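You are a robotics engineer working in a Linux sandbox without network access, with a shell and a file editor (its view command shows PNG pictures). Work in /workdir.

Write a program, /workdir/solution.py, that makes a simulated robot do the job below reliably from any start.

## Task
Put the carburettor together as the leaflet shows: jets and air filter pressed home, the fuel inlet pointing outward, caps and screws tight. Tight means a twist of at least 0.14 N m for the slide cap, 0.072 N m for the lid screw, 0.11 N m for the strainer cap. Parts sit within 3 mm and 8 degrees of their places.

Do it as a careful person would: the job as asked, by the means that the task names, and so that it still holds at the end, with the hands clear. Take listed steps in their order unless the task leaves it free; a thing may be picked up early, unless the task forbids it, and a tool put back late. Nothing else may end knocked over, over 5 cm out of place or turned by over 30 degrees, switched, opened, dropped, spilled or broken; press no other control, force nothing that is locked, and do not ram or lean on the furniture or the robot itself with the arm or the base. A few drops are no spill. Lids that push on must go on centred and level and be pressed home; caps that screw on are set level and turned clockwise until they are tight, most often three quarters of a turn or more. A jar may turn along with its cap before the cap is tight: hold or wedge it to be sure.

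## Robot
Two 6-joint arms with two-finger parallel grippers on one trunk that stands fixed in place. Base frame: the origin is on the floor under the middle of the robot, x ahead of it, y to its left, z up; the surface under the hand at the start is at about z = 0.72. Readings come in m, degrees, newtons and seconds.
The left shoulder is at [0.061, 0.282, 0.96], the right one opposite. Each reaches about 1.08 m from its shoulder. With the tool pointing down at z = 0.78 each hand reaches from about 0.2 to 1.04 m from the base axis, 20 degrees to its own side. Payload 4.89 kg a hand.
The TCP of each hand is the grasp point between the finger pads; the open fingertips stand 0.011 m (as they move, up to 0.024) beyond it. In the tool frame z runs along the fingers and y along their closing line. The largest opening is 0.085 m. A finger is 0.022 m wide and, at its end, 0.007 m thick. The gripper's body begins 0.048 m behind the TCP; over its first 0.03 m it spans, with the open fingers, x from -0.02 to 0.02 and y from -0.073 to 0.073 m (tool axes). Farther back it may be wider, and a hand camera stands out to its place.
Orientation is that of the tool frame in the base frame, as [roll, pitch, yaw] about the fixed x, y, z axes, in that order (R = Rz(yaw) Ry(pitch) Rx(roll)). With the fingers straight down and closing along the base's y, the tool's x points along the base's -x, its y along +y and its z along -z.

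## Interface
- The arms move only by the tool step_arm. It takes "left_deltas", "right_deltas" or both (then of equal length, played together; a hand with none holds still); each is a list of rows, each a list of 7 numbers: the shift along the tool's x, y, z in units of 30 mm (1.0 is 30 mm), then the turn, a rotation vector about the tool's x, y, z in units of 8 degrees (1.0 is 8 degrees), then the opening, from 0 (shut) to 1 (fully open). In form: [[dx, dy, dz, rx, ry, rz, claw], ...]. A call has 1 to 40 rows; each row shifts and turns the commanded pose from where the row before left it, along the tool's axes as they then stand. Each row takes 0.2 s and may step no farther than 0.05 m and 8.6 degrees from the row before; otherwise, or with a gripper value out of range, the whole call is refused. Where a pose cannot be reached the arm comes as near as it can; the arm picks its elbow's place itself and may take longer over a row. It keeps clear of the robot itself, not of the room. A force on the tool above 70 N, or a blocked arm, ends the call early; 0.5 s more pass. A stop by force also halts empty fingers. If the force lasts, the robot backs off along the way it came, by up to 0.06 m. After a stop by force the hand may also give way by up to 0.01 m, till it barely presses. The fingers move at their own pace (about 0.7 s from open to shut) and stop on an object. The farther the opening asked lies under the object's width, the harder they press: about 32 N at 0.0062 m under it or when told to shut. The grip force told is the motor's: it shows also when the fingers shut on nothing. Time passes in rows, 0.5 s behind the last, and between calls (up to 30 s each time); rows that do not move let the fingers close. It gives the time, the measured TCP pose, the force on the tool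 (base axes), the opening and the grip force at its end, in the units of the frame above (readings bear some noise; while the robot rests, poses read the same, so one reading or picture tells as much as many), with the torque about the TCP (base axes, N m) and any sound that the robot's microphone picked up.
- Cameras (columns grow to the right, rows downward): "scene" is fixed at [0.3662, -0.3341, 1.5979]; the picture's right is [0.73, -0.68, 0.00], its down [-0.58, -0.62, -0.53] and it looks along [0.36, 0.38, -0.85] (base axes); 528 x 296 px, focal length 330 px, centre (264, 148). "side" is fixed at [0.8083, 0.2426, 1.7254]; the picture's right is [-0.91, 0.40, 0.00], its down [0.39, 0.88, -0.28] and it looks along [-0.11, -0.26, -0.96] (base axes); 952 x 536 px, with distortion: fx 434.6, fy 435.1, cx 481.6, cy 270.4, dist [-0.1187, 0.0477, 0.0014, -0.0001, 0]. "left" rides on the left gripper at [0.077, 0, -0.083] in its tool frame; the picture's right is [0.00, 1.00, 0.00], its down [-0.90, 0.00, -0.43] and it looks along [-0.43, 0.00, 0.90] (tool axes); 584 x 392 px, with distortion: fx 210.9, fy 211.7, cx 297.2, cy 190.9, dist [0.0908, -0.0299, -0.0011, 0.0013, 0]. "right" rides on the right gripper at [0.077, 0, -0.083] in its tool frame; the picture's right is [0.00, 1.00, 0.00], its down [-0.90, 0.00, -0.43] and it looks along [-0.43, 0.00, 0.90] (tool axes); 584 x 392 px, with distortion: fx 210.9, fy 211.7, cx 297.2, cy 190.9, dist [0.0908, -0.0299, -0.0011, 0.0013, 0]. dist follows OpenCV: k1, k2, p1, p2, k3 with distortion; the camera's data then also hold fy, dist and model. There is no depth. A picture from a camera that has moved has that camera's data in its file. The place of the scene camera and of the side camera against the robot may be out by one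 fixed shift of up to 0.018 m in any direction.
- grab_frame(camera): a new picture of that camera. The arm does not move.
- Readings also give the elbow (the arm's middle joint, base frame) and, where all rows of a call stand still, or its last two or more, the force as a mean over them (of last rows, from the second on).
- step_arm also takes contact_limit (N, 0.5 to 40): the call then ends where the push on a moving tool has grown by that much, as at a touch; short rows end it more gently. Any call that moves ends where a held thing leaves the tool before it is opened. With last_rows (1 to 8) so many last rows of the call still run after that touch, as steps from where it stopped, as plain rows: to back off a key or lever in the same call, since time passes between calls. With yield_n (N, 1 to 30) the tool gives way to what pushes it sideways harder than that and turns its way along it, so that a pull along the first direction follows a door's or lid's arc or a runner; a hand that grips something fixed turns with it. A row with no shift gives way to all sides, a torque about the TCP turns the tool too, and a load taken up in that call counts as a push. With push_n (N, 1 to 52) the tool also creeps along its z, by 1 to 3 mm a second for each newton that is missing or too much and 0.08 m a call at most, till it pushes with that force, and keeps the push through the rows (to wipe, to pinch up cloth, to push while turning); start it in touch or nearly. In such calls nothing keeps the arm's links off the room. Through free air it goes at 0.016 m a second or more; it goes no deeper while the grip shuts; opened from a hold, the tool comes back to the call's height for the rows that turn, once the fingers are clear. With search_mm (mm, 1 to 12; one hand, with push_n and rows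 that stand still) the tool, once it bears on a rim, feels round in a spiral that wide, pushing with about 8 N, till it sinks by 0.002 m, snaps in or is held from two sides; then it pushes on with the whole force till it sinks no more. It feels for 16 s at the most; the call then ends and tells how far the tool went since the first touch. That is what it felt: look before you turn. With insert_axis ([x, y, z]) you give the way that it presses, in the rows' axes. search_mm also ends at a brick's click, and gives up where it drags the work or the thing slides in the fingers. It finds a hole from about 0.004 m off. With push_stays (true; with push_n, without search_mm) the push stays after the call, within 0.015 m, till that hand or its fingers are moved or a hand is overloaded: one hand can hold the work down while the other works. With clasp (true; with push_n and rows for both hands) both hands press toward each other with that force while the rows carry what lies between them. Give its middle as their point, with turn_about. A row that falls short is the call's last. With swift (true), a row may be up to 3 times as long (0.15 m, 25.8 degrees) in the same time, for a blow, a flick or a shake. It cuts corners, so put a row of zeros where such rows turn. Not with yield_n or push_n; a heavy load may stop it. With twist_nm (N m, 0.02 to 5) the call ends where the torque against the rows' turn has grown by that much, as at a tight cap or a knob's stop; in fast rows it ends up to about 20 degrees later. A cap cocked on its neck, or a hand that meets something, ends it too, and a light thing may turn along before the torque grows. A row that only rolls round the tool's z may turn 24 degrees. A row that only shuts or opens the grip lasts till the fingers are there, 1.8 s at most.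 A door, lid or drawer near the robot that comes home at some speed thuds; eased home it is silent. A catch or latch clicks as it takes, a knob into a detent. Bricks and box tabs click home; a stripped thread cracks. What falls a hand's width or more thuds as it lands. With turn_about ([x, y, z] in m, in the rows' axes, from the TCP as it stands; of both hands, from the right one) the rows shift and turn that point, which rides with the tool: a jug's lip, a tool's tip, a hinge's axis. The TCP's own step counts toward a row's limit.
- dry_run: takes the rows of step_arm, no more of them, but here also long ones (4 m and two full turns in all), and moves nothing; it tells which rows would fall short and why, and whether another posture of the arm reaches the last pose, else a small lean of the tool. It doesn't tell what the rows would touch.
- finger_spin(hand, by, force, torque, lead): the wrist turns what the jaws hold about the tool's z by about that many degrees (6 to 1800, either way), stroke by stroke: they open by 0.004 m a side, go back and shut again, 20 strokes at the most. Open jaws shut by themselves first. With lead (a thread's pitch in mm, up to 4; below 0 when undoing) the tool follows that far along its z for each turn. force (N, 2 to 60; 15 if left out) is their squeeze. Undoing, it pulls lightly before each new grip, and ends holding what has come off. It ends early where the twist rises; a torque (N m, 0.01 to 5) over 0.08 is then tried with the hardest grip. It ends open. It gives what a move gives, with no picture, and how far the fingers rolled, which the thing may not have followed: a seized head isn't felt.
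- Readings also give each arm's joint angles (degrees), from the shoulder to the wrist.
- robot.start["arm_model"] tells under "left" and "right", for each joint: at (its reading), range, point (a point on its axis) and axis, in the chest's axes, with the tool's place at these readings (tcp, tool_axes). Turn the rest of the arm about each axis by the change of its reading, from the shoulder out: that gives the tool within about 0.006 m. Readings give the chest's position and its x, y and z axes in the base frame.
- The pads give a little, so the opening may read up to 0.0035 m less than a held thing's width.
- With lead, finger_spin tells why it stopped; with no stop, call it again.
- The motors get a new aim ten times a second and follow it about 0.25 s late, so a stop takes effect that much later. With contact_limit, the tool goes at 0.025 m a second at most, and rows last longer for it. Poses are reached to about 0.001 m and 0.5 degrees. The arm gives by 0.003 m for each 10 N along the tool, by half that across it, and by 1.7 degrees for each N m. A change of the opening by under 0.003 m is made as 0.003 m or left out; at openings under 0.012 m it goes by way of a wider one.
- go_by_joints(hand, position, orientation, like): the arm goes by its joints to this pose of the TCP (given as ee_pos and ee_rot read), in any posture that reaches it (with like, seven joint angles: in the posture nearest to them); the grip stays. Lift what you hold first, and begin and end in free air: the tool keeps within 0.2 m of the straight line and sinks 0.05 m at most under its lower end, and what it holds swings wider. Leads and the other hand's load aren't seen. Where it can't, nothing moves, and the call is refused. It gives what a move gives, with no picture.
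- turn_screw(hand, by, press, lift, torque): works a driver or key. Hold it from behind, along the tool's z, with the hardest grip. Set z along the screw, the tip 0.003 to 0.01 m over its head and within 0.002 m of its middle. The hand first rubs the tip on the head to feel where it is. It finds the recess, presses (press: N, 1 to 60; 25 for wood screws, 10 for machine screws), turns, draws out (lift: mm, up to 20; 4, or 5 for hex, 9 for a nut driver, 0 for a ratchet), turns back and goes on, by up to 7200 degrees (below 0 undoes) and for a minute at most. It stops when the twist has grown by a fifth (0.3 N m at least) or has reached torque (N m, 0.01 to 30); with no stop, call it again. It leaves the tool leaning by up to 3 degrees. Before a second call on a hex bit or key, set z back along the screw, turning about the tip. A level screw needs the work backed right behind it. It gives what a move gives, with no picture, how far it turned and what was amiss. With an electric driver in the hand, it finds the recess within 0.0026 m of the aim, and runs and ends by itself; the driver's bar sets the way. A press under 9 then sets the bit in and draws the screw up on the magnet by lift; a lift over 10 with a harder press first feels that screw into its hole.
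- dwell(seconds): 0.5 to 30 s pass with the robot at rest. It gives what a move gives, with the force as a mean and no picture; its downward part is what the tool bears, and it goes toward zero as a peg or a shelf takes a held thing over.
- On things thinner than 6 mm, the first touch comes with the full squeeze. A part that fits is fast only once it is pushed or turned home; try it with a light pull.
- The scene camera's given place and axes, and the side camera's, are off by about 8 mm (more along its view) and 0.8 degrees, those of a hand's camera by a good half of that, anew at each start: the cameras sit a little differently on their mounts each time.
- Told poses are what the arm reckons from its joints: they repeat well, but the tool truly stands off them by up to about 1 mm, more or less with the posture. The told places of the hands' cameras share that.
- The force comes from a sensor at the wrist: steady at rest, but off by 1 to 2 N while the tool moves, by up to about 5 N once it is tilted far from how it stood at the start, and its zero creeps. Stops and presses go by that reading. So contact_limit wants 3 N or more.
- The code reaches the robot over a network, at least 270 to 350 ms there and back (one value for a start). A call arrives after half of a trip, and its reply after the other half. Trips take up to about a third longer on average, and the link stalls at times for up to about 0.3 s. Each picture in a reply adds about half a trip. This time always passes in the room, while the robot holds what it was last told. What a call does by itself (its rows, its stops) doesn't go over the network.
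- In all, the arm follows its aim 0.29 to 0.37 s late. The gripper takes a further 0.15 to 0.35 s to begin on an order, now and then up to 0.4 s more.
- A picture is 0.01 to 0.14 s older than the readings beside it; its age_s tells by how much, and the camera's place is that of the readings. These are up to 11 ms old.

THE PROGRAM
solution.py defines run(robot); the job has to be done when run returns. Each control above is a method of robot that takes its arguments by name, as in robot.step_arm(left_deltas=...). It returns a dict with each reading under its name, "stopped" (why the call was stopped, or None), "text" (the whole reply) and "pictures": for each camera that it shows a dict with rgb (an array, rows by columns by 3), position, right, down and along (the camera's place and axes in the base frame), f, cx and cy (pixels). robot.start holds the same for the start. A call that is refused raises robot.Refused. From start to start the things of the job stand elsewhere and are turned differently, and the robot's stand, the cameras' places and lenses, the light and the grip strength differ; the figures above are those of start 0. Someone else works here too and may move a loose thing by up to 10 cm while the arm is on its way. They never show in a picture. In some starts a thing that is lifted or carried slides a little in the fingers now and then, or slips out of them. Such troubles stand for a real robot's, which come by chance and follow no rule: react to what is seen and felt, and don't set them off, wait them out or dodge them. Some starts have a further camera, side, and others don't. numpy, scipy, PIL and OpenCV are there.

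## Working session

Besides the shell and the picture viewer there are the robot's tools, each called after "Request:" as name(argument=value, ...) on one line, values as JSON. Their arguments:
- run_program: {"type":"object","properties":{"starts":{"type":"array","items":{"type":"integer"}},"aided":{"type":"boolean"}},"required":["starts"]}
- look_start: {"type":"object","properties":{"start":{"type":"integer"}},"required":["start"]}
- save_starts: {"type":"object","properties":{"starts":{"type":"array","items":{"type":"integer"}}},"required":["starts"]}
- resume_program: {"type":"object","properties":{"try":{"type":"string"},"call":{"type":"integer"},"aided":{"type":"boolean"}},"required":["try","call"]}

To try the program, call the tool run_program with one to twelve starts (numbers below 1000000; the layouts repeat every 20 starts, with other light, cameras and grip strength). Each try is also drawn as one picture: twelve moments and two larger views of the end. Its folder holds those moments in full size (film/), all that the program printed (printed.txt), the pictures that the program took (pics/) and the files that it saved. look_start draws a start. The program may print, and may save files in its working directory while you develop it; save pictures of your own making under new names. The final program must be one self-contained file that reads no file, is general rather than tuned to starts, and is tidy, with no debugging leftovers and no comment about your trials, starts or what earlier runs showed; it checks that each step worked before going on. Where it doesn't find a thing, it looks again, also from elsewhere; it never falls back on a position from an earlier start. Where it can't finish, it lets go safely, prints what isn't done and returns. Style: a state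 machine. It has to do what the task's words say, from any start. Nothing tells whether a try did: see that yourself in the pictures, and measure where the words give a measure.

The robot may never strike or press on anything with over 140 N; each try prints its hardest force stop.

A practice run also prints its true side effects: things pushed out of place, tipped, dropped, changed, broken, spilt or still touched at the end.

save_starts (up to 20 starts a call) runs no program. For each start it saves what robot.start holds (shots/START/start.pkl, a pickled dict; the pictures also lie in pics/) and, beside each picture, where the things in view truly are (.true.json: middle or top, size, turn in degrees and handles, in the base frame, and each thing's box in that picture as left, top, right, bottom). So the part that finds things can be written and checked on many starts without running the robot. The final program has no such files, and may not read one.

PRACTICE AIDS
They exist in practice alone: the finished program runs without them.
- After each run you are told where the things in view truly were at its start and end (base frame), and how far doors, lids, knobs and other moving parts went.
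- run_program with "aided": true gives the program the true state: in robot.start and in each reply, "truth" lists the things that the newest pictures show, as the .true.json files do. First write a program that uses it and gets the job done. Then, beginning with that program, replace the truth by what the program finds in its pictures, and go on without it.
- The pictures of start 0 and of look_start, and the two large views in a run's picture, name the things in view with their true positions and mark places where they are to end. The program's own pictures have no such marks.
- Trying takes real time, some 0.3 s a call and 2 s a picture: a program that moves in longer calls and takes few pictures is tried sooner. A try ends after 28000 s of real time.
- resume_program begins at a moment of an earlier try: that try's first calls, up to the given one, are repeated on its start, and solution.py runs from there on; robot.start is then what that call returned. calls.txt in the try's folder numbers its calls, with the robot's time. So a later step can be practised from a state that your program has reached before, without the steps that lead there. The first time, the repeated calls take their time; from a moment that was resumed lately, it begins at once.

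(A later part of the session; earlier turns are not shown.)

```bash
cd /workdir && cat src/c_vision.py
```

```text
# ----------------------------------------------------------------------------------------- vision

CHANNEL_WEIGHTS = np.float32([1.0, 3.0, 1.8])


@dataclass
class Solid:
    """A shape in its place."""
    shape: Shape
    pose: Pose

    @property
    def middle(self):
        return self.pose(self.shape.middle)

    @property
    def skin(self):
        return self.pose(self.shape.skin)

    def flipped(self):
        return Solid(self.shape, self.pose * Pose(2 * self.shape.middle, turn(X, 180)))

    def hides(self, eye, points):
        ranges, _ = self.shape.cast(self.pose.local(eye), self.pose.local(points))
        return ranges < length(points - eye) - 0.8 * MM


class View:
    """A picture of a hand camera, white-balanced so that the board's wood has no colour."""

    def __init__(self, picture, mount, wood, tool, width):
        axes = np.transpose([picture["right"], picture["down"], picture["along"]])
        self.told = Pose(picture["position"], Rotation.from_matrix(axes).as_matrix())
        self.pose = self.told * mount
        self.focal = np.array([picture["f"], picture.get("fy", picture["f"])])
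        self.centre = np.array([picture["cx"], picture["cy"]])
        self.lens = np.array(picture.get("dist", np.zeros(5)), float)
        self.rgb = picture["rgb"]
        self.fingers, self.width = Solid(gripper(width), tool), width
        self.clear = self.unmasked(self.fingers.shape.pieces[:9], tool, 5)
        self.balance(wood)

    def unmasked(self, pieces, pose, border=3):
        """Ones where the pieces do not cover the picture."""
        mask = np.ones(self.rgb.shape[:2], np.float32)
        for piece in pieces:
            pixels = self.project(pose(piece.cage), limit=6.0)
            pixels = pixels[pixels[:, 0] > -5000]
            if len(pixels) > 2:
                cv2.fillConvexPoly(mask, cv2.convexHull(np.int32(np.round(pixels))), 0)
        return cv2.erode(mask, np.ones((border, border), np.uint8))

    def without(self, solids):
        """The same view, blind to what the solids cover, but for the low wooden and green pieces."""
        other = copy.copy(self)
        for solid in solids:
            pieces = [piece for piece in solid.shape.pieces if piece.colour not in (WOOD, GREEN) or piece.z1 > 0.03]
            other.clear = other.clear * self.unmasked(pieces, solid.pose)
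        return other

    def balance(self, wood):
        """Derives a brightness and two colour channels, in which edges mix linearly."""
        def channels(rgb):
            red, green, blue = cv2.split(rgb.astype(np.float32) / np.float32(wood))
            return cv2.merge([(red + green) / 2, red - green, blue - green])

        self.wood = wood
        self.soft = cv2.GaussianBlur(channels(self.rgb), (0, 0), 0.7)
        unusual = [contrast(self.soft, channels(cv2.medianBlur(np.ascontiguousarray(self.rgb), size))) for size in (61, 161)]
        self.unusual, self.large_and_unusual = (u ** 2 / (u ** 2 + 0.15) for u in unusual)
        self.grains = {}

    def grain(self, blur):
        """Edge strength from 0 to 1, as a vector at twice the edge's angle, spread over blur pixels."""
        if not self.grains:
            across, upward = (cv2.Sobel(self.soft * CHANNEL_WEIGHTS, -1, *order) / 4 for order in ((1, 0), (0, 1)))
            power = dot(across, across) + dot(upward, upward) + 1e-9
            strength = np.sqrt(power) / (self.soft[..., 0] + 0.15)
            strength = np.maximum(strength - 0.7 * cv2.medianBlur(strength, 5).clip(0, 0.06), 0)
            doubled = cv2.merge([dot(across, across) - dot(upward, upward), 2 * dot(across, upward)])
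            self.grains[0] = doubled * (strength / (strength + 0.15) / power)[..., None]
        return cv2.GaussianBlur(self.grains[0], (0, 0), blur) * (1 + blur / 4) if blur else self.grains[0]

    def project(self, points, pose=None, limit=3.0):
        q = (pose or self.pose).local(points)
        depth = np.maximum(q[..., 2], 1e-4)
        x, y = q[..., 0] / depth, q[..., 1] / depth
        square = x * x + y * y
        r = np.minimum(square, 2.0)
        k1, k2, p1, p2, k3 = self.lens
        gain = 1 + r * (k1 + r * (k2 + r * k3))
        u = x * gain + 2 * p1 * x * y + p2 * (r + 2 * x * x)
        v = y * gain + 2 * p2 * x * y + p1 * (r + 2 * y * y)
        return np.where((square < limit)[..., None], np.stack([u, v], -1) * self.focal + self.centre, -9999.0)

    def rays(self, pixels):
        matrix = np.array([[self.focal[0], 0, self.centre[0]], [0, self.focal[1], self.centre[1]], [0, 0, 1]])
        flat = cv2.undistortPoints(np.reshape(pixels, (-1, 1, 2)).astype(float), matrix, self.lens)[:, 0]
        return unit(np.c_[flat, np.ones(len(flat))]) @ self.pose.R.T

    def sees(self, points):
        return sample(self.clear, self.project(points)) > 0.5

    def across(self, points, normals):
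        """Where edge points lie in the picture, and the direction across the edge there."""
        pixels = self.project(points)
        along = unit(self.project(points + 1e-4 * np.cross(normals, unit(points - self.pose.p))) - pixels)
        across = np.stack([-along[..., 1], along[..., 0]], -1)
        return pixels, across * np.sign(dot(across, self.project(points + 1e-4 * normals) - pixels))[..., None]


def sample(image, pixels, smooth=cv2.INTER_LINEAR):
    """The image's values at any array of pixel positions; zero outside."""
    flat = np.reshape(pixels, (-1, 2)).astype(np.float32)
    padded = np.pad(flat, ((0, -len(flat) % 512 or 512), (0, 0))).reshape(-1, 512, 2)
    values = cv2.remap(image, padded, None, smooth).reshape(-1, *image.shape[2:])
    return values[:len(flat)].reshape(pixels.shape[:-1] + image.shape[2:])


def contrast(a, b):
    """How far two samples differ for their brightness; colour counts for more, as shadows spare it."""
    change = (a - b) * CHANNEL_WEIGHTS
    return length(change) / ((a[..., 0] + b[..., 0]) / 2 + 0.15)


@dataclass
class Edges:
    """Edges found in one view for points of a model."""
    view: View
    points: np.ndarray
    found: np.ndarray
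    across: np.ndarray
    weight: np.ndarray

    def misses(self, pose, camera=None):
        return dot(self.view.project(pose(self.points), camera) - self.found, self.across) * self.weight


def visible_outline(view, solid, others=()):
    outline = solid.shape.outline(solid.pose.local(view.pose.p))
    points = solid.pose(outline.points)
    height, width = view.clear.shape
    pixels = view.project(points)
    keep = np.all((pixels > 4) & (pixels < [width - 5, height - 5]), 1)
    for other in (view.fingers, *others):
        keep[keep] = ~other.hides(view.pose.p, points[keep])
    return outline[keep]


def find_edges(view, outline, pose, reach):
    """Looks across each edge of the outline, reach pixels to either side, for the picture's own edge."""
    pixels, across = view.across(pose(outline.points), outline.normals @ pose.R.T)
    steps = np.arange(-reach - 0.75, reach + 0.76, 0.25)
    line = sample(view.soft, pixels[:, None] + steps[:, None] * across[:, None], cv2.INTER_CUBIC)
    change = length((line[:, 4:] - line[:, :-4]) * CHANNEL_WEIGHTS)
    strength = change / (line[:, :, 0].mean(1, keepdims=True) + 0.15)
    middle, offsets = strength[:, 1:-1], steps[3:-3]
    peaks = (middle >= strength[:, :-2]) & (middle > strength[:, 2:])
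    merit = peaks * np.sqrt(middle) * np.exp(-0.5 * (offsets / reach) ** 2)
    rows, best = np.arange(len(merit)), merit.argmax(1)
    low, top, high = (strength[rows, best + k] for k in range(3))
    offset = offsets[best] + 0.125 * (high - low) / np.maximum(2 * top - low - high, 1e-6)
    keep = (merit[rows, best] > 0) & (top > 0.03)
    weight = np.sqrt(top / (top + 0.1))
    return Edges(view, outline.points[keep], (pixels + offset[:, None] * across)[keep], across[keep], weight[keep])


def robust_step(misses, spread, drift, scale):
    """Minimises misses(step), heeding outliers little, while drift + step stays within its spread."""
    step = np.zeros(len(spread))
    base = misses(step)
    slopes = np.stack([(misses(1e-5 * e) - base) / 1e-5 for e in np.eye(len(spread))], 1)
    for _ in range(6):
        weight = 1 / (1 + ((base + slopes @ step) / scale) ** 2)
        normal = (slopes.T * weight) @ slopes + np.diag(1 / spread ** 2)
        step = -np.linalg.solve(normal, (slopes.T * weight) @ base + drift / spread ** 2)
    return step


def spread(shift_mm, turn_degrees):
    return np.r_[np.ones(3) * shift_mm * MM, np.ones(3) * np.radians(turn_degrees)]


def refine(solid, views, freedom, others=(), reaches=(3, 2, 1.5, 1.2), axes=np.eye(3)):
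    """Fits the solid's pose to the edges in the views; also gives the share of its edges that were found.

    The freedom tells how far it may shift along, and turn about, each of the axes.
    """
    centre = Pose(solid.shape.middle)
    guess = now = solid.pose * centre
    back, basis = centre.inverse(), np.kron(np.eye(2), axes)
    outlines = []
    for count, reach in enumerate(reaches):
        if count % 2 == 0:
            outlines = [visible_outline(view, Solid(solid.shape, now * back), others) for view in views]
        edges = [find_edges(view, outline, now * back, reach) for view, outline in zip(views, outlines)]
        step = robust_step(lambda s: np.concatenate([e.misses(now.nudged(basis @ s) * back) for e in edges]),
                           freedom, guess.step_to(now) @ basis, 0.3 * reach)
        now = now.nudged(basis @ step)
    hits = sum(np.sum(np.abs(e.misses(now * back)) < 0.7 * e.weight) for e in edges)
    return Solid(solid.shape, now * back), hits / max(sum(len(o.points) for o in outlines), 30)


def register(view, body, screens):
    """Corrects the camera's place by where the picture shows the carburettor body."""
    apparent, share = refine(Solid(BODY, body), [view], spread(1, 0.1), screens, (2.5, 1.5))
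    if share > 0.3:
        view.pose = body * apparent.pose.inverse() * view.pose
    return view


def best_match(view, outline, pose, reach):
    """Where an outline's points lie in the picture once it is shifted and scaled onto the edges."""
    def merit(depth, shifts):
        pixels, across = view.across(pose(outline.points) + depth * sight, outline.normals @ pose.R.T)
        at = pixels + shifts[:, None]
        strength = contrast(sample(view.soft, at + across), sample(view.soft, at - across))
        score = np.mean(strength / (strength + 0.25), 1)
        return score.max(), shifts[score.argmax()], at[score.argmax()]

    def grid(half, step):
        return np.array(list(itertools.product(np.arange(-half, half + 0.1, step), repeat=2)))

    sight = unit(pose(outline.points).mean(0) - view.pose.p)
    shift = max((merit(depth, grid(reach, 1.5)) for depth in (-8 * MM, 0, 8 * MM)), key=lambda m: m[0])[1]
    return max((merit(depth, shift + grid(4, 1)) for depth in np.arange(-16, 17, 2) * MM), key=lambda m: m[0])[2]


def calibrate(views, body, mount, height_known=False):
    """Solves for the camera's seat on the hand and the body's place from views of the body."""
    freedom = np.r_[spread(3, 0.2), spread((20, 20, 1e-4 if height_known else 20), (0.005, 0.005, 5))]
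    for count, reach in enumerate((2, 1.5, 1.2, 1.2) if height_known else (None, 4, 3, 3, 2, 2, 1.5, 1.5, 1.2, 1.2)):
        if count in (0, 1, 5):
            outlines = [visible_outline(view, Solid(BODY, body)) for view in views]
        if reach is None:
            edges = []
            for view, outline in zip(views, outlines):
                few = outline[::len(outline.points) // 150 + 1]
                points, moved = few.points, best_match(view, few, body, 24)
                edges += [Edges(view, points, moved, np.tile(e, (len(points), 1)), 1.0) for e in np.eye(2)]
        else:
            edges = [find_edges(view, outline, body, reach) for view, outline in zip(views, outlines)]
        drift = np.r_[Pose().step_to(mount), 0, 0, 0, Pose().step_to(body)[3:5], 0]
        step = robust_step(lambda s: np.concatenate([e.misses(body.nudged(s[6:]), e.view.told * mount.nudged(s[:6]))
                                                     for e in edges]), freedom, drift, 0.3 * (reach or 10))
        mount, body = mount.nudged(step[:6]), body.nudged(step[6:])
        for view in views:
            view.pose = view.told * mount
    misses = np.concatenate([np.abs(e.misses(body)) / e.weight for e in edges])
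    return mount, body, np.sum(misses < 0.7) / sum(len(o.points) for o in outlines)


def find_plate(view, level):
    """How clearly the view shows the body's green plate, and the body's rough place."""
    cell = 4 * MM
    xs, ys = np.arange(0.3, 1.0, cell), np.arange(-0.5, 0.5, cell)
    pixels = view.project(np.stack(np.broadcast_arrays(xs[:, None], ys, level + 8 * MM), -1))
    red, green, blue = cv2.split(sample(view.rgb.astype(np.float32), pixels) + 8)
    greenness = np.clip(np.log(green / red) + 0.5 * np.log(green / blue), -0.1, 0.3) * sample(view.clear, pixels)
    cells = np.arange(-32, 33) * cell
    cells = np.stack(np.broadcast_arrays(cells[:, None], cells, 4 * MM), -1)
    found = []
    for yaw in range(-40, 41, 2):
        gap = BODY.pieces[0].distance(cells @ turn(Z, yaw))
        inside, around = gap < 0, (gap > 0) & (gap < 0.03)
        scores = cv2.filter2D(greenness, -1, np.float32(inside / inside.sum() - around / around.sum()))
        i, j = np.unravel_index(scores.argmax(), scores.shape)
        found.append((scores[i, j], Pose((xs[i], ys[j], level), turn(Z, yaw))))
    return max(found, key=lambda option: option[0])


def wood_colour(views, body):
    """The board's colour as this camera renders it."""
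    spots = body(np.array(list(itertools.product(np.arange(-140, 111, 10), np.arange(-250, 251, 10), [0]))) * MM)
    spots = spots[BODY.distance(body.local(spots)) > 0.03]
    return np.median(np.vstack([sample(view.rgb.astype(np.float32), view.project(spots[view.sees(spots)]))
                                for view in views]), 0)
```

```bash
cd /workdir && cat src/d_find.py
```

```text
# ---------------------------------------------------------------------------------- finding parts

# The tint of each colour against the wood: red less green, blue less green, and their spreads.
TINTS = np.float32([(0, 0, 9, 9), (0.15, -0.52, 0.2, 0.21), (-0.14, 0.26, 0.1, 0.15), (-0.1, 0.05, 0.08, 0.14),
                    (0.65, 0, 0.3, 0.25), (-0.48, -0.25, 0.2, 0.2), (0.02, -0.03, 0.07, 0.09), (-0.1, 0.1, 0.2, 0.25),
                    (-0.09, 0.11, 0.09, 0.16)])
GOOD_MATCH, SURE_MATCH = 0.7, 0.85
HOLLOW = (SLIDE, STRAINER_CAP)


def likeness(samples, colour):
    """How well samples of a view match a colour, from 0 to 1."""
    tint = TINTS[colour]
    off = (samples[..., 1:] / (samples[..., :1] + 0.05) - tint[..., :2]) / tint[..., 2:]
    return np.exp(-0.5 * dot(off, off))


class Ground:
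    """The height of whatever loose parts may rest on, on a grid around the body."""

    CORNER, CELL, SIZE = np.array([-0.4, -0.56]), MM, (700, 1120)

    def __init__(self):
        self.heights = np.full(self.SIZE, -BOARD_THICKNESS, np.float32)
        for piece in (BOARD, BODY.pieces[0], *(shape.pieces[0] for shape in FITTINGS)):
            (i0, j0), (i1, j1) = self.index(piece.cage.min(0)), self.index(piece.cage.max(0))
            cells = np.stack(np.mgrid[i0:i1 + 1, j0:j1 + 1, :1], -1)[:, :, 0] * self.CELL
            inside = piece.distance(cells + np.r_[self.CORNER, (piece.z0 + piece.z1) / 2]) < 0
            self.heights[i0:i1 + 1, j0:j1 + 1][inside] = piece.z1
        self.sure_heights = cv2.erode(self.heights, np.ones((5, 5)))

    def index(self, points):
        cells = np.clip(np.int32(np.round((points[..., :2] - self.CORNER) / self.CELL)), 0, np.subtract(self.SIZE, 1))
        return cells[..., 0], cells[..., 1]

    def under(self, points):
        return self.heights[self.index(points)]

    def rest(self, shape, middles, axes):
        """The middles, in the body's frame, lowered or raised until the shape just touches; it may graze a step."""
        skin = middles[:, None] + (shape.feelers - shape.middle) @ np.swapaxes(axes, 1, 2)
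        return middles + np.max(self.sure_heights[self.index(skin)] - skin[..., 2], 1)[:, None] * Z


def edge_fit(view, points, normals, colours, blur):
    """For outlines in many poses: how well each point lies on an edge of its colour, and whether it is in sight."""
    inward = normals * (-(1.4 + blur / 2) * length(view.pose.p - points[:, :1]) / view.focal[0])[..., None]
    pixels, inner = view.project(points), view.project(points + inward)
    x, y = np.moveaxis(unit(inner - pixels), -1, 0)
    grain = sample(view.grain(blur), pixels)
    edge = np.maximum(grain[..., 0] * (x * x - y * y) + grain[..., 1] * 2 * x * y, 0)
    return edge * likeness(sample(view.soft, inner), colours) - 0.1, sample(view.clear, inner)


def ribbing(view, middles, along):
    """For springs in many poses: above zero where the view shows their coils, below where it ought to but does not."""
    side = unit(np.cross(along, view.pose.p - middles))
    grid = np.array(list(itertools.product((-3 * MM, 0, 3 * MM), [4.5 * MM], np.arange(-20, 21) * COIL_PITCH / 4)))
    pixels = view.project(middles[:, None] + grid @ np.stack([side, np.cross(side, along), along], 1))
    lines = sample(np.float32(view.rgb[..., 1]), pixels, cv2.INTER_CUBIC).reshape(len(middles), 3, -1).clip(0) + 10
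    bend = np.abs(lines[..., :-4] - 2 * lines[..., 2:-2] + lines[..., 4:]) / lines[..., 2:-2]
    resolved = np.clip(length(pixels[:, 4] - pixels[:, 0]) - 1.8, 0, 1) * sample(view.clear, pixels).mean(1)
    return (np.mean(bend / (bend + 0.15), (1, 2)) - 0.35) * resolved


def resemblance(shape, middles, axes, views, blur=0):
    """For many poses at once, how much more of the shape's edges and colours the views show than chance would."""
    total, weights = np.zeros(len(middles)), 0.3
    for view in views:
        distance = length(view.pose.p - middles)
        toward = (view.pose.p - middles) / distance[:, None]
        local = np.einsum("nij,ni->nj", axes, toward)
        polar = np.minimum(angle(local, Z) // 10, 17)
        bearing = 0 if shape.is_round else np.round(np.degrees(np.arctan2(local[:, 1], local[:, 0])) / 20) % 18
        keys, which = np.unique(np.int32(polar * 18 + bearing), return_inverse=True)
        stock = [shape.stock_outline(divmod(int(key), 18)) for key in keys]
        points, normals, colours, extent = (np.stack(column)[which] for column in zip(*stock))
        placed = np.swapaxes(frame(axes[..., 2], toward + 1e-6 * X) if shape.is_round else axes, 1, 2)
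        fit, seen = edge_fit(view, middles[:, None] + points @ placed, normals @ placed, colours, blur)
        nearness = 0.2 / distance.mean()
        coils = ribbing(view, middles, axes[..., 2]) if shape is SPRING else 0.0
        total, weights = total + nearness * (extent * np.mean(fit * seen, 1) + coils), weights + nearness * seen.mean()
    return total / weights


def best_views(views, point, count=4):
    """The nearest views that show the point."""
    around = point + np.vstack([0 * Z, heading(np.arange(0, 360, 60)) * 8 * MM])
    showing = [view for view in views if np.sum(view.sees(around)) > 3]
    return sorted(showing, key=lambda view: length(view.pose.p - point))[:count]


def likely_spots(kind, views, room, count, around=None):
    """Places, in the body's frame, where the views agree that something of the part's colour stands."""
    xs, ys = np.arange(-0.36, 0.26, 3 * MM), np.arange(-0.48, 0.54, 3 * MM)
    if around:
        (x, y, _), radius = room.body.local(around[0]), around[1]
        xs, ys = (c + np.arange(-radius, radius, 3 * MM) for c in (x, y))
    cells = np.stack(np.broadcast_arrays(xs[:, None], ys, 0.0), -1)
    cells[..., 2] = GROUND.under(cells) + kind.spot_height
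    points = room.body(cells)
    total, seen = np.zeros(cells.shape[:2]), np.zeros(cells.shape[:2])
    for view in views:
        unusual = view.large_and_unusual if kind.shape is FILTER else view.unusual
        marks = unusual * likeness(view.soft, kind.colour) * view.clear
        marks = cv2.GaussianBlur(marks, (0, 0), kind.shape.reach * 250)
        marks -= 0.7 * cv2.blur(marks, (int(kind.shape.reach * 4000),) * 2)
        pixels = view.project(points)
        weight = sample(view.clear, pixels) * (0.2 / length(points - view.pose.p)) ** 4
        total, seen = total + weight * np.sqrt(np.maximum(sample(marks, pixels), 0)), seen + weight
    response = np.float32(total / (seen + 0.3))
    response[(room.leaflet.local(points)[..., 0] > 5 * MM) & (LEAFLET.distance(room.leaflet.local(points)) < 0.01)] = 0
    window = np.ones((2 * int(kind.shape.reach / (4 * MM)) + 1,) * 2, np.uint8)
    peaks = (response == cv2.dilate(response, window)) & (response > 0.1)
    return cells[peaks][np.argsort(-response[peaks])[:count]]


def attitudes(kind, on_edge):
    """Axes in which a part may come to rest; on an edge it may lean any way."""
    tilts = set(kind.tilts) | ({18, 36, 54, 72, 108, 126, 144} if on_edge else set())
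    if not kind.shape.is_round:
        tilts = [tilt for tilt in tilts if tilt < 40]
    spins = [0] if kind.shape.is_round else range(0, 360, 15)
    return np.array([turn(heading(bearing), tilt) @ turn(Z, spin) for tilt in tilts for spin in spins
                     for bearing in np.arange(0, 360, 20 / max(np.sin(np.radians(tilt)), 0.05)
                                              * (1 if kind.shape.is_round else 1.5))])


def match_at(kind, spot, views, room):
    """The best resting pose for the part near a spot, with its score."""
    shape, body = kind.shape, room.body
    views = best_views(views, body(spot))
    if len(views) < 2:
        return 0.0, None

    def scores(middles, axes, slack, using=views):
        middles = GROUND.rest(shape, middles, axes)
        blur = round(slack * view_scale * 2) / 2
        skin = body(middles[:, None] + (shape.feelers[:40] - shape.middle) @ np.swapaxes(axes, 1, 2))
        in_leaflet = np.maximum(-LEAFLET.distance(room.leaflet.local(skin)).min(1) - 3 * MM, 0)
        askew = np.abs(angle(axes[..., 2], Z)[:, None] - kind.tilts).min(1) > 10
        return middles, resemblance(shape, body(middles), body.R @ axes, using, blur) - in_leaflet / 0.03 - 0.025 * askew

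    view_scale = views[0].focal[0] / length(views[0].pose.p - body(spot))
    surroundings = spot + heading(np.arange(0, 360, 20))[:, None] * np.linspace(0, shape.reach + 5 * MM, 6)[:, None]
    on_edge = np.ptp(GROUND.under(surroundings)) > 0
    step = max(2 * MM, shape.reach / 6)
    shifts = np.array(list(itertools.product(range(-3, 4), range(-3, 4), [0]))) * step
    shifts, axes = shifts[length(shifts) < 3.2 * step], attitudes(kind, on_edge)
    middles, axes = np.tile(spot + shifts, (len(axes), 1)), np.repeat(axes, len(shifts), 0)
    score = np.concatenate([scores(middles[k:k + 2000], axes[k:k + 2000], step / 2, views[:2])[1]
                            for k in range(0, len(axes), 2000)])
    best = np.argsort(-score)[:24]
    middles, axes = middles[best], axes[best]
    for shrink, survivors in ((1.0, 16), (0.7, 12), (0.5, 8), (0.35, 6), (0.25, 4), (0.18, 3), (0.12, 2), (0.08, 1)):
        brood = 240 // len(axes)
        jitter = RANDOM.normal(size=(len(axes) * brood, 6)) * shrink * (np.arange(len(axes) * brood) % brood > 0)[:, None]
        twist = Rotation.from_rotvec(jitter[:, 3:] * np.radians([8, 8, 8] if on_edge else [0, 0, 8]))
        axes = twist.as_matrix() @ np.repeat(axes, brood, 0)
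        middles, score = scores(np.repeat(middles, brood, 0) + 0.6 * step * jitter[:, :3], axes,
                                max(shrink - 0.25, 0) * step / 2)
        best = score.reshape(-1, brood).argmax(1) + np.arange(0, len(score), brood)
        best = best[np.argsort(-score[best])[:survivors]]
        middles, axes, score = middles[best], axes[best], score[best]
    return score[0], Solid(shape, body * Pose(middles[0] - axes[0] @ shape.middle, axes[0]))


def fitness(solid, views, screens):
    """How clearly the views show the solid's edges and colours: near zero by chance, 0.1 to 0.5 where it is."""
    outlines = [(view, visible_outline(view, solid, screens)) for view in views]
    fits = [edge_fit(view, solid.pose(outline.points)[None], outline.normals[None] @ solid.pose.R.T, outline.inner, 0)[0]
            for view, outline in outlines if len(outline.points)]
    return sum(fit.sum() for fit in fits) / max(sum(fit.size for fit in fits), 40)


def enclosure(solid, views, screens):
    """How clearly the solid's rim shows on opposite sides at once, as it does not on a mere line."""
    scores = []
    for view in views:
        outline = visible_outline(view, solid, screens)
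        rim = outline[outline.outer == NOTHING]
        if len(rim.points) >= 10:
            points, normals = solid.pose(rim.points), rim.normals @ solid.pose.R.T
            fit = edge_fit(view, points[None], normals[None], rim.inner, 0.5)[0][0] + 0.1
            facing = np.maximum(heading(np.arange(0, 360, 30))[:, :2] @ view.across(points, normals)[1].T - 0.8, 0)
            sides = (facing @ fit / (facing.sum(1) + 1e-9)).reshape(2, -1).min(0)
            shown = (facing.sum(1) > 0.2).reshape(2, -1).all(0)
            scores += [sides[shown].mean()] if shown.any() else []
    return sum(scores) / max(len(scores), 2)


def pinch_point(tool):
    return tool((finger_reach(0) - 5 * MM) * Z)


def slipped(solid, tool, views, outlines, slide, swivel):
    """The best of many guesses at how a part has moved between the pads, given how far it may slide and swivel."""
    pivot = pinch_point(tool)
    usual = np.array([slide, 0.8 * MM, slide, np.radians(swivel) * min(1, 0.03 / solid.shape.reach)])
    steps = np.zeros((1, 4))
    for shrink, blur, survivors in ((1, 2, 30), (0.4, 1.5, 20), (0.25, 1, 10), (0.15, 0.5, 5), (0.08, 0, 1)):
        steps = np.repeat(steps, 1200 // len(steps), 0)
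        steps = steps + RANDOM.normal(size=steps.shape) * usual * shrink
        turns = Rotation.from_rotvec(steps[:, 3:] * tool.R[:, 1]).as_matrix().swapaxes(1, 2)
        shifts = pivot + steps[:, :3] @ tool.R.T
        merit = -0.02 * (steps[:, 1] / MM) ** 2
        for view, outline in zip(views, outlines):
            if len(outline.points) > 5:
                points = (solid.pose(outline.points) - pivot) @ turns + shifts[:, None]
                merit += edge_fit(view, points, outline.normals @ solid.pose.R.T @ turns, outline.inner, blur)[0].mean(1)
        best = np.argsort(-merit)[:survivors]
        steps, moved = steps[best], Pose(shifts[best[0]], turns[best[0]].T) * Pose(-pivot) * solid.pose
    return Solid(solid.shape, moved)


def spun(solid):
    """The solid turned a little about its axis, by various angles."""
    return [Solid(solid.shape, solid.pose * Pose(R=turn(Z, degrees))) for degrees in (-16, -12, -8, -4, 4, 8, 12, 16)]


def track(solid, tool, views, screens):
    """Finds a held part again, trusting that it sits as before unless the views clearly say otherwise.

    It may swivel between the pads or slide downward, but hardly slides up or sideways.
    """
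    def merit(fit):
        seen, share = fit
        slide, swivel = (seen.middle - solid.middle) / MM, angle(seen.pose.axis, solid.pose.axis)
        sideways = length((seen.pose(solid.pose.local(pinch_point(tool))) - pinch_point(tool))[:2]) / MM
        doubt = (np.clip(0.015 * (length(slide) - 1.5), 0, 0.06) + np.clip(0.025 * (swivel - 0.7), 0, 0.09)
                 + 0.04 * max(slide[2] - 3, 0) + 0.025 * max(sideways - 3, 0))
        return weight * (fitness(seen, views, screens) + 0.3 * share) - doubt

    def best_of(starts):
        freedom = np.r_[MM, MM, MM, np.radians([0.3, 0.4, 1])]
        return max((refine(start, views, freedom, screens, (2, 1.5, 1.2, 1.2), tool.R) for start in starts), key=merit)

    outlines = [visible_outline(view, solid, screens) for view in views]
    weight = np.sqrt(max(sum(len(outline.points) for outline in outlines), 100) / 100)
    outlines = [outline[::len(outline.points) // 80 + 1] for outline in outlines]
    guesses = [solid] + [slipped(solid, tool, views, outlines, slide * MM, swivel)
                         for slide, swivel in ((1.5, 0), (5, 0), (1.5, 7), (3, 16), (7, 20))]
    best = best_of(guesses)
    if not solid.shape.is_round:
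        turned = best_of([best_of(spun(best[0]))[0]])
        best = turned if fitness(turned[0], views, screens) > fitness(best[0], views, screens) + 0.025 else best
    return best


def openness(solid, views):
    """Above zero where the views show the rim of the solid's bore, below zero where they ought to but do not."""
    piece, evidence = solid.shape.pieces[0], 0.0
    ring, normals, _ = piece.loops(MM)[1]
    outward = solid.pose.axis * (1 if piece.mouths[0] == piece.z1 else -1)
    points = solid.pose(ring + piece.mouths[0] * Z)
    for view in views:
        if angle(outward, view.pose.p - points[0]) < 70 and view.sees(points).all():
            pixels, across = view.across(points, normals @ solid.pose.R.T)
            steps = [sample(view.soft, pixels + k * across) for k in (-1.5, -0.5, 0.5, 1.5)]
            evidence += np.median(np.max([contrast(a, b) for a, b in zip(steps, steps[2:])], 0)) - 0.2
    return evidence


def right_way_round(solid, views):
    """The solid, or the solid turned end for end if the views show its bore at the other end."""
    if solid.shape in HOLLOW and openness(solid.flipped(), views) > openness(solid, views) + 0.08:
        return solid.flipped()
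    return solid


def find_leaflet(views, guess):
    """Slides and turns the leaflet on the bench until its foot and sides lie on the steps in brightness."""
    def merit(pose, rim, inward):
        points, total = pose(np.stack([rim + step * MM * inward for step in (2, -2, -10)])), 0.0
        for view in views:
            pixels = view.project(points)
            light, seen = sample(view.soft, pixels)[..., 0] + 0.05, sample(view.clear, pixels).min(0)
            total += np.sum(seen * np.clip(np.log(light[0] / light[1:].max(0)), -0.1, 0.4))
        return total

    half = LEAFLET.size[1]
    foot = np.linspace(-0.7 * half * Y, 0.7 * half * Y, 40)
    sides = np.vstack([np.linspace(0.01 * Z, 0.2 * Z, 20) + side * half * Y for side in (-1, 1)])
    for shift, degrees, count in ((3 * MM, 1.5, 14), (0.7 * MM, 0.3, 4)):
        guess = max((guess.nudged(np.r_[i * shift, 0, 0, 0, 0, np.radians(j * degrees)])
                     for i, j in itertools.product(range(-count, count + 1), repeat=2)),
                    key=lambda pose: merit(pose, foot, Z))
    return max((guess.shifted(guess.R[:, 1] * shift) for shift in np.arange(-0.08, 0.08, 2 * MM)),
               key=lambda pose: merit(pose, sides, -np.sign(sides) * Y))


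def sharpen(solid, views, room, screens):
    """Refines a resting part's pose; on flat ground only its place and heading are in doubt."""
    levels = GROUND.under(room.body.local(solid.skin))
    under = GROUND.under(room.body.local(solid.middle) + 3 * MM * heading(np.arange(0, 360, 90)))
    upright, flat = Z * np.sign(solid.pose.axis[2]), np.ptp(levels) == 0
    if under.min() == levels.max() and angle(solid.pose.axis, upright) < 7:
        axes = swing(solid.pose.axis, upright) @ solid.pose.R
        pose = Pose(solid.middle - axes @ solid.shape.middle, axes)
        solid, flat = Solid(solid.shape, pose.shifted((under.min() - room.height(pose(solid.shape.skin)).min()) * Z)), True
    freedom = np.r_[1.5 * MM, 1.5 * MM, 0.5 * MM, np.radians([0.2, 0.2, 4])] if flat else spread(1.5, 4)
    return refine(solid, views, freedom, screens, (3, 3, 2, 2, 1.5, 1.2))


def find(kind, views, room, screens, around=None, count=30):
    """The best match for a kind of part in the views, with its score."""
    def verified(score, solid):
        near = best_views(views, solid.middle)
        if (kind.two_ended or kind.shape in HOLLOW) and solid.pose.axis[2] < 0:
            solid = solid.flipped()
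        solid, share = sharpen(right_way_round(solid, near), near, room, screens) if near else (solid, 0.0)
        return score + share / 2 + enclosure(solid, near, screens), solid

    def merit(match):
        return match[1] and match[0] * 0.9 ** kind.doubts(match[1].middle) or 0.0

    spots, best = likely_spots(kind, views, room, count, around), (0.0, None)
    screens = [*screens, Solid(BOARD_SHAPE, room.body)]
    if kind.solid:
        spots = np.vstack([room.body.local(kind.solid.middle), spots])
    for first in range(0, len(spots), 6):
        found = [match_at(kind, spot, views, room) for spot in spots[first:first + 6]]
        found = sorted((match for match in found if match[1] and match[0] > 0.08), key=merit, reverse=True)[:2]
        best = max([best] + [verified(*match) for match in found], key=merit)
        if merit(best) > SURE_MATCH:
            break
    return best


GROUND = Ground()
```

```bash
cd /workdir && cat src/f_parts.py; head -30 runs/045_start100/log.txt; ls runs/045_start100 | head -30; ls runs/045_start100/pics | head -60
```

```text
# -------------------------------------------------------------------------------- parts and grips

SCREW_TRAVEL = 4 * MM
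STROKE = 145
FLANK_ANGLE, FLANGE_WIDTH, FLANGE_TOP = 34.5, 48 * MM, 73.3 * MM
DROP, PRESS, CAP, FLANGE, TOOL = "drop", "press", "cap", "flange", "tool"
READY, PASSING, ROUGH = "ready", "passing", "rough"
PAD = 11 * MM


@dataclass(eq=False)
class Part:
    """A loose thing: how it looks, how it is gripped and where it belongs. Heights count from its foot."""
    name: str
    shape: Shape
    colour: int             # the colour that first gives it away
    spot_height: float      # how high that colour stands over the ground
    tilts: tuple            # how it may rest on flat ground, in degrees from upright
    top: tuple              # for the grip from above: where the fingertips end, and its width there
    stem: tuple             # for the grip that passes it on: where the fingers end, and its width there
    belly: float            # where it is easiest to take
    fit: str                # how it is secured
    seat: tuple             # where its foot belongs, in the body's frame
    entry: float            # how high its foot is as it first meets the carburettor
    release: float          # how high its foot is as the fingers let go
    crown: float            # how high a fingertip is that touches it once it is home
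    torque: float = 0.0     # the twist that it is tightened to
    two_ended: bool = False
    solid: Solid = None     # where it was last seen
    holder: "Hand" = None
    placed: bool = False    # let go of on its seat, but not yet checked
    done: bool = False
    tight: bool = False
    setbacks: int = 0
    false_leads: list = field(default_factory=list)     # places where it was sought in vain

    def __post_init__(self):
        for name in ("spot_height", "top", "stem", "belly", "seat", "entry", "release", "crown"):
            setattr(self, name, np.multiply(getattr(self, name), MM))

    def doubts(self, point):
        """How often it was sought in vain at this point."""
        return sum(length(point - lead) < 0.012 for lead in self.false_leads)


def make_parts():
    """The parts in the leaflet's order."""
    screws = [Part(f"{side} lid screw", SCREW, GREY, 4, (0, 80, 180), (13.8, 8.7), (10.5, 4), 16,
                   DROP, (x, 54, 71), 80, 70.5, 89, 0.18) for side, x in (("near", -30), ("far", 30))]
    return [
        Part("throttle slide", SLIDE, BRASS, 16, (0, 90, 180), (26, 19), (23, 19), 18,
             DROP, (0, 0, 42), 85.5, 61, 85.5),
        Part("spring", SPRING, GREY, 12, (0, 90), (22, 11), (20, 11), 16,
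             DROP, (0, 0, 56), 85.5, 65, 88, two_ended=True),
        Part("slide cap", SLIDE_CAP, GREY, 12, (0, 146), (4, 34), (6, 34), 7,
             CAP, (0, 0, 78), 88, 81, 100, 0.2),
        Part("main jet", MAIN_JET, BRASS, 5, (0, 84, 180), (26, 11), (20.5, 5.3), 30,
             PRESS, (14, -34, 41.5), 64.5, 48, 78.4),
        Part("idle jet", IDLE_JET, BRASS, 4, (0, 90, 180), (18.5, 8), (13.5, 4), 22.5,
             PRESS, (-14, -34, 49.5), 64.5, 55, 78.4),
        Part("float", FLOAT, CREAM, 20, (0, 90), (16, 30), (13, 30), 12,
             DROP, (0, 54, 40), 76.8, 62.5, 74),
        Part("gasket", GASKET, RED, 8, (0,), (-5, 48), (0, 48), 2,
             FLANGE, (0, 54, 73.3), 78.5, 78.8, 76.8, two_ended=True),
        Part("lid", LID, GREY, 8, (0,), (23.5, 18), (0, 48), 28,
             FLANGE, (0, 54, 74.8), 76.8, 74.8, 106.8),
        *screws,
        Part("screwdriver", SCREWDRIVER, GREEN, 22, (86.5,), (170, 32), (162, 32), 155,
             TOOL, (30, 54, 71), 89, 89, 0),
        Part("strainer", STRAINER, CREAM, 12, (0, 90), (13, 12), (10, 12), 10,
             DROP, (0, 54, 94), 106.8, 96, 114, two_ended=True),
        Part("strainer cap", STRAINER_CAP, BRASS, 12, (0, 90, 180), (8, 26), (6, 26), 9.5,
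             CAP, (0, 54, 99.4), 106.8, 102.4, 118.4, 0.16),
        Part("air filter", FILTER, GREY, 40, (0, 90), (30, 56), (26, 56), 28,
             PRESS, (-52, 0, 61.5), 72.3, 65, 104.5)]


@dataclass
class Grip:
    """A way to take a part: what it serves, the tool's pose and the widths shut and open."""
    purpose: str
    pose: Pose
    width: float
    cost: float = 0.0
    opening: float = 0.0
    grounded: bool = False


def tips_at(point, axes, width):
    """The tool pose that puts the middle between the fingertips at a point."""
    return Pose(point - finger_reach(width) * axes[:, 2], axes)


def ready_grips(part, solid):
    """Grips along the part's axis, with which it can be fitted; the deeper, the better."""
    height, width = part.top
    if part.shape is GASKET:
        ways = itertools.product((-20, 20, 160, 200), (-5 * MM, 5 * MM), [0])
    else:
        ways = itertools.product(range(0, 360, 90 if part.fit == TOOL else 15), [0], (0, 0.15, 0.3))
    for spin, shift, shallower in ways:
        along = solid.pose.R @ heading(spin)
        point = solid.pose((height + shallower * (part.shape.skin[:, 2].max() - height)) * Z) + shift * along
        yield Grip(READY, tips_at(point, frame(-solid.pose.axis, along), width), width, 7 * shallower)


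def foot_grips(part, solid):
    """Slanting grips on the foot of a part that stands on its head; a corner of the pads leads."""
    height, width = part.stem
    axis, corner = solid.pose.axis, solid.pose(max(height, width / 2) * Z)
    for spin, pitch in itertools.product(range(0, 360, 15), (60, 52, 44, -60, -52, -44)):
        axes = frame(axis, solid.pose.R @ heading(spin)) @ turn(Y, pitch)
        middle = corner - PAD * np.sign(dot(axis, axes[:, 0])) * axes[:, 0]
        yield Grip(PASSING, tips_at(middle, axes, width), width, (60 - abs(pitch)) / 10)


def return_grips(part, solid):
    """Grips across the screwdriver's handle, from the side that lay upward."""
    height, width = part.stem
    for forward, flip in itertools.product((0, 5, 10, 15), (1, -1)):
        axes = frame(-solid.pose.R[:, 0], flip * solid.pose.axis)
        point = solid.pose((height - PAD - forward * MM) * Z) + axes[:, 2] * width / 3
        yield Grip(PASSING, tips_at(point, axes, width), width, forward / 10)


def crosswise(axis, leans, pitches):
    """Tool axes, near to straight down, whose fingers close across an axis; each with its lean and pitch."""
    level = unit(np.cross(Z, axis + 1e-6 * X))
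    for lean, pitch, flip in itertools.product(leans, pitches, (1, -1)):
        closing = flip * turn(axis, lean) @ level
        pointing = turn(closing, pitch) @ unit(dot(Z, closing) * closing - Z)
        yield frame(pointing, np.cross(closing, pointing)), lean, pitch


def sunk(grip, room, deepest):
    """Pushes a grip along the fingers as far as the ground allows, and tells how far that is."""
    fingers = np.vstack([gripper(width).skin for width in (grip.width, grip.width + 10 * MM)])
    fingers = fingers[fingers[:, 2] > 0]
    depth = min(deepest, (room.headroom(grip.pose(fingers)) - 0.3 * MM) / -grip.pose.axis[2])
    grip.pose, grip.grounded = grip.pose.shifted(depth * grip.pose.axis), depth < deepest
    return depth


def stem_grips(part, solid, room):
    """Grips across a lying part that leave its head free for the other hand."""
    height, width = part.stem
    axis = solid.pose.axis
    for axes, lean, pitch in crosswise(axis, (0, 8, -8, 16, -16, 26, -26), (0, 8, -8, 16, -16, 26, -26, 38, -38)):
        rise = -dot(axis, axes[:, 2])
        if abs(rise) < 0.3:
            edge = solid.pose((height - 12 * MM * max(rise, 0) - 3 * MM * abs(rise)) * Z)
            grip = Grip(PASSING, tips_at(edge - PAD * np.sign(dot(axis, axes[:, 0])) * axes[:, 0], axes, width), width)
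            depth = sunk(grip, room, width / 3 + 3 * MM)
            depth = min(depth, depth - 6 * MM * rise)
            grip.cost = (abs(lean) + abs(pitch)) / 16 + 3 * abs(rise) + 2 * max(2 - depth / MM, 0)
            if depth > 0.9 * MM:
                yield grip


def rough_grips(part, solid, room):
    """Any grips that will do to lift a part out of an awkward place: roughly across it, or from end to end."""
    axis, skin = solid.pose.axis, solid.skin
    yaws = np.r_[bearing_of(axis) + np.arange(0, 360, 12), bearing_of(room.body.R[:, 0]) + np.arange(0, 360, 90)]
    for yaw, lean, pitch in itertools.product(yaws, (0, 12, -12, 24, -24), (0, 15, -15, 30, -30)):
        axes = down(yaw) @ turn(X, lean) @ turn(Y, pitch)
        skew = np.degrees(np.arcsin(min(abs(dot(axes[:, 1], axis)), 1)))
        if skew > 28 and (skew < 64 or part.shape.reach > 0.03):
            continue
        point = solid.pose(part.belly * Z) if skew < 45 else solid.middle
        x, y, z = ((skin - point) @ axes).T
        for shift in np.linspace(-7.5 * MM, 7.5 * MM, 5 if lean else 13):
            span = y[(np.abs(x - shift) < PAD) & (z < 5 * MM)]
            if len(span) and np.ptp(span) < 0.07:
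                grip = Grip(ROUGH, tips_at(point + axes @ (shift, (span.min() + span.max()) / 2, 0), axes, np.ptp(span)),
                            np.ptp(span), (abs(lean) + abs(pitch)) / 16 + min(skew, 102 - skew) / 10 + abs(shift) / (5 * MM))
                if sunk(grip, room, 5 * MM) > 1.5 * MM:
                    yield grip


def lies_between(grip, solid):
    """Whether the pads would close on the part at the expected width and on nothing wider."""
    x, y, z = grip.pose.local(solid.skin).T
    between = (np.abs(x) < PAD) & (z < finger_reach(grip.width))
    return between.any() and np.abs(y[between]).max() < grip.width / 2 + 2.2 * MM


def best_grip(hand, part, grips):
    """The grip with the most room around it, and how wide to open for it; None if there is no room.

    After setbacks the choice is left more and more to chance, so that a grip that failed is not repeated,
    and a rough grip may graze what stands beside the part.
    """
    @functools.cache
    def checker(width, grounded):
        return hand.checker([part], width, floor=not grounded)

    best, best_merit = None, -np.inf
    for cost, grip in sorted(((grip.cost + RANDOM.uniform(0, 0.7 * part.setbacks), grip) for grip in grips),
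                             key=lambda option: option[0]):
        if best_merit >= 8 - cost:
            break
        if not lies_between(grip, part.solid):
            continue
        crowding = 3 * max(0.5 - checker(grip.width, grip.grounded)(grip.pose) / MM, 0)
        for slack in (12 * MM, 8 * MM, 5 * MM):
            opening = min(grip.width + slack, FULL_OPENING)
            spare = min(checker(opening, grip.grounded)(grip.pose * Pose(-back * Z)) for back in (0, 0.015, 0.04))
            merit = min(spare / MM, 5) + slack / (4 * MM) - cost - crowding
            if spare > (0.6 - 0.5 * min(part.setbacks, 5) * (grip.purpose == ROUGH)) * MM and merit > best_merit:
                best, best_merit, grip.opening = grip, merit, opening
            if spare > 5 * MM or spare < -5 * MM:
                break
    return best
0 calibrate   t=0 real=0
   17: calibrated 8 0.41 [0.74 0.05 0.73] [-0.8 -1.7 -0.7]mm [ 0.7  1.  -0.4]deg 
   21: touch 3.30 3.30 [ 0.4 -0.3  1.2] 
   22: calibrated 8 0.41 [740.8  53.2 732.1]mm [-0.  -0.   7.2]deg [ 0.3 -2.3 -1.3]mm [ 0.3  0.6 -0.4]deg 
   46: calibrated 11 0.36 [0.74 0.05 0.74] [ 3.9  4.  -7.1]mm [-0.2 -1.5 -0.6]deg 
   52: touch -3.27 -3.27 [-0.4 -0.6  0.1] 
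   53: calibrated 11 0.36 [741.7  53.6 732.6]mm [0.  0.  6.2]deg [ 2.6  4.3 -6.9]mm [-0.1 -1.2 -0.4]deg 
53 survey   t=132 real=104
   89: survey screwdriver 0.76 [-144.78 -223.53   13.83] 
   89: survey air filter 1.05 [ -70.53 -331.83   22.19] 
   89: survey lid 1.12 [ 78.62 286.08  18.89] 
   89: survey gasket 1.82 [ 78.97 211.88  15.12] 
   89: survey slide cap 1.00 [  65.99 -263.09   10.43] 
   89: survey float 0.43 [100.3   18.84  16.26] 
   89: survey strainer cap 1.41 [ 68.78 346.13   9.42] 
   89: survey throttle slide 1.07 [  10.61 -221.9    17.74] 
   89: survey main jet 0.90 [  55.21 -127.11    4.89] 
   89: survey spring 0.90 [  89.31 -180.85   15.45] 
   89: survey strainer 0.75 [-102.63  -14.31    9.78] 
   89: survey idle jet 0.41 [   3.61 -145.73   15.3 ] 
   89: survey near lid screw 0.72 [-41.95 200.32   5.8 ] 
   89: survey far lid screw 0.55 [-32.16 -79.44  18.05] 
89 choose   t=215 real=493
89 locate throttle slide  t=215 real=493
   95: locate 3 0.71 4.10 
95 pick throttle slide  t=261 real=511
   95: grip right ready 31.00 0 0.04 False 
   101: pre-grasp 0.35 0.31 
pick: the throttle slide is no longer where it was
102 recover throttle slide  t=278 real=515
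c0000.pkl
c0053.pkl
c0089.pkl
c0095.pkl
c0102.pkl
c0104.pkl
c0111.pkl
c0121.pkl
c0130.pkl
c0136.pkl
c0138.pkl
c0143.pkl
c0150.pkl
c0152.pkl
c0186.pkl
c0192.pkl
c0194.pkl
c0234.pkl
c0244.pkl
c0246.pkl
c0281.pkl
c0288.pkl
c0290.pkl
c0324.pkl
c0330.pkl
c0332.pkl
c0367.pkl
c0380.pkl
c0388.pkl
c0410.pkl
000_left.json
000_left.png
000_right.json
000_right.png
000_scene.json
000_scene.png
000_side.json
000_side.png
004_right.json
004_right.png
006_right.json
006_right.png
009_right.json
009_right.png
011_right.json
011_right.png
014_right.json
014_right.png
016_right.json
016_right.png
019_right.json
019_right.png
021_right.json
021_right.png
034_left.json
034_left.png
036_left.json
036_left.png
039_left.json
039_left.png
041_left.json
041_left.png
044_left.json
044_left.png
046_left.json
046_left.png
049_left.json
049_left.png
051_left.json
051_left.png
054_left.json
054_left.png
056_left.json
056_left.png
059_left.json
059_left.png
072_left.json
072_left.png
075_left.json
075_left.png
077_left.json
077_left.png
079_left.json
079_left.png
082_left.json
082_left.png
084_left.json
084_left.png
086_left.json
086_left.png
```

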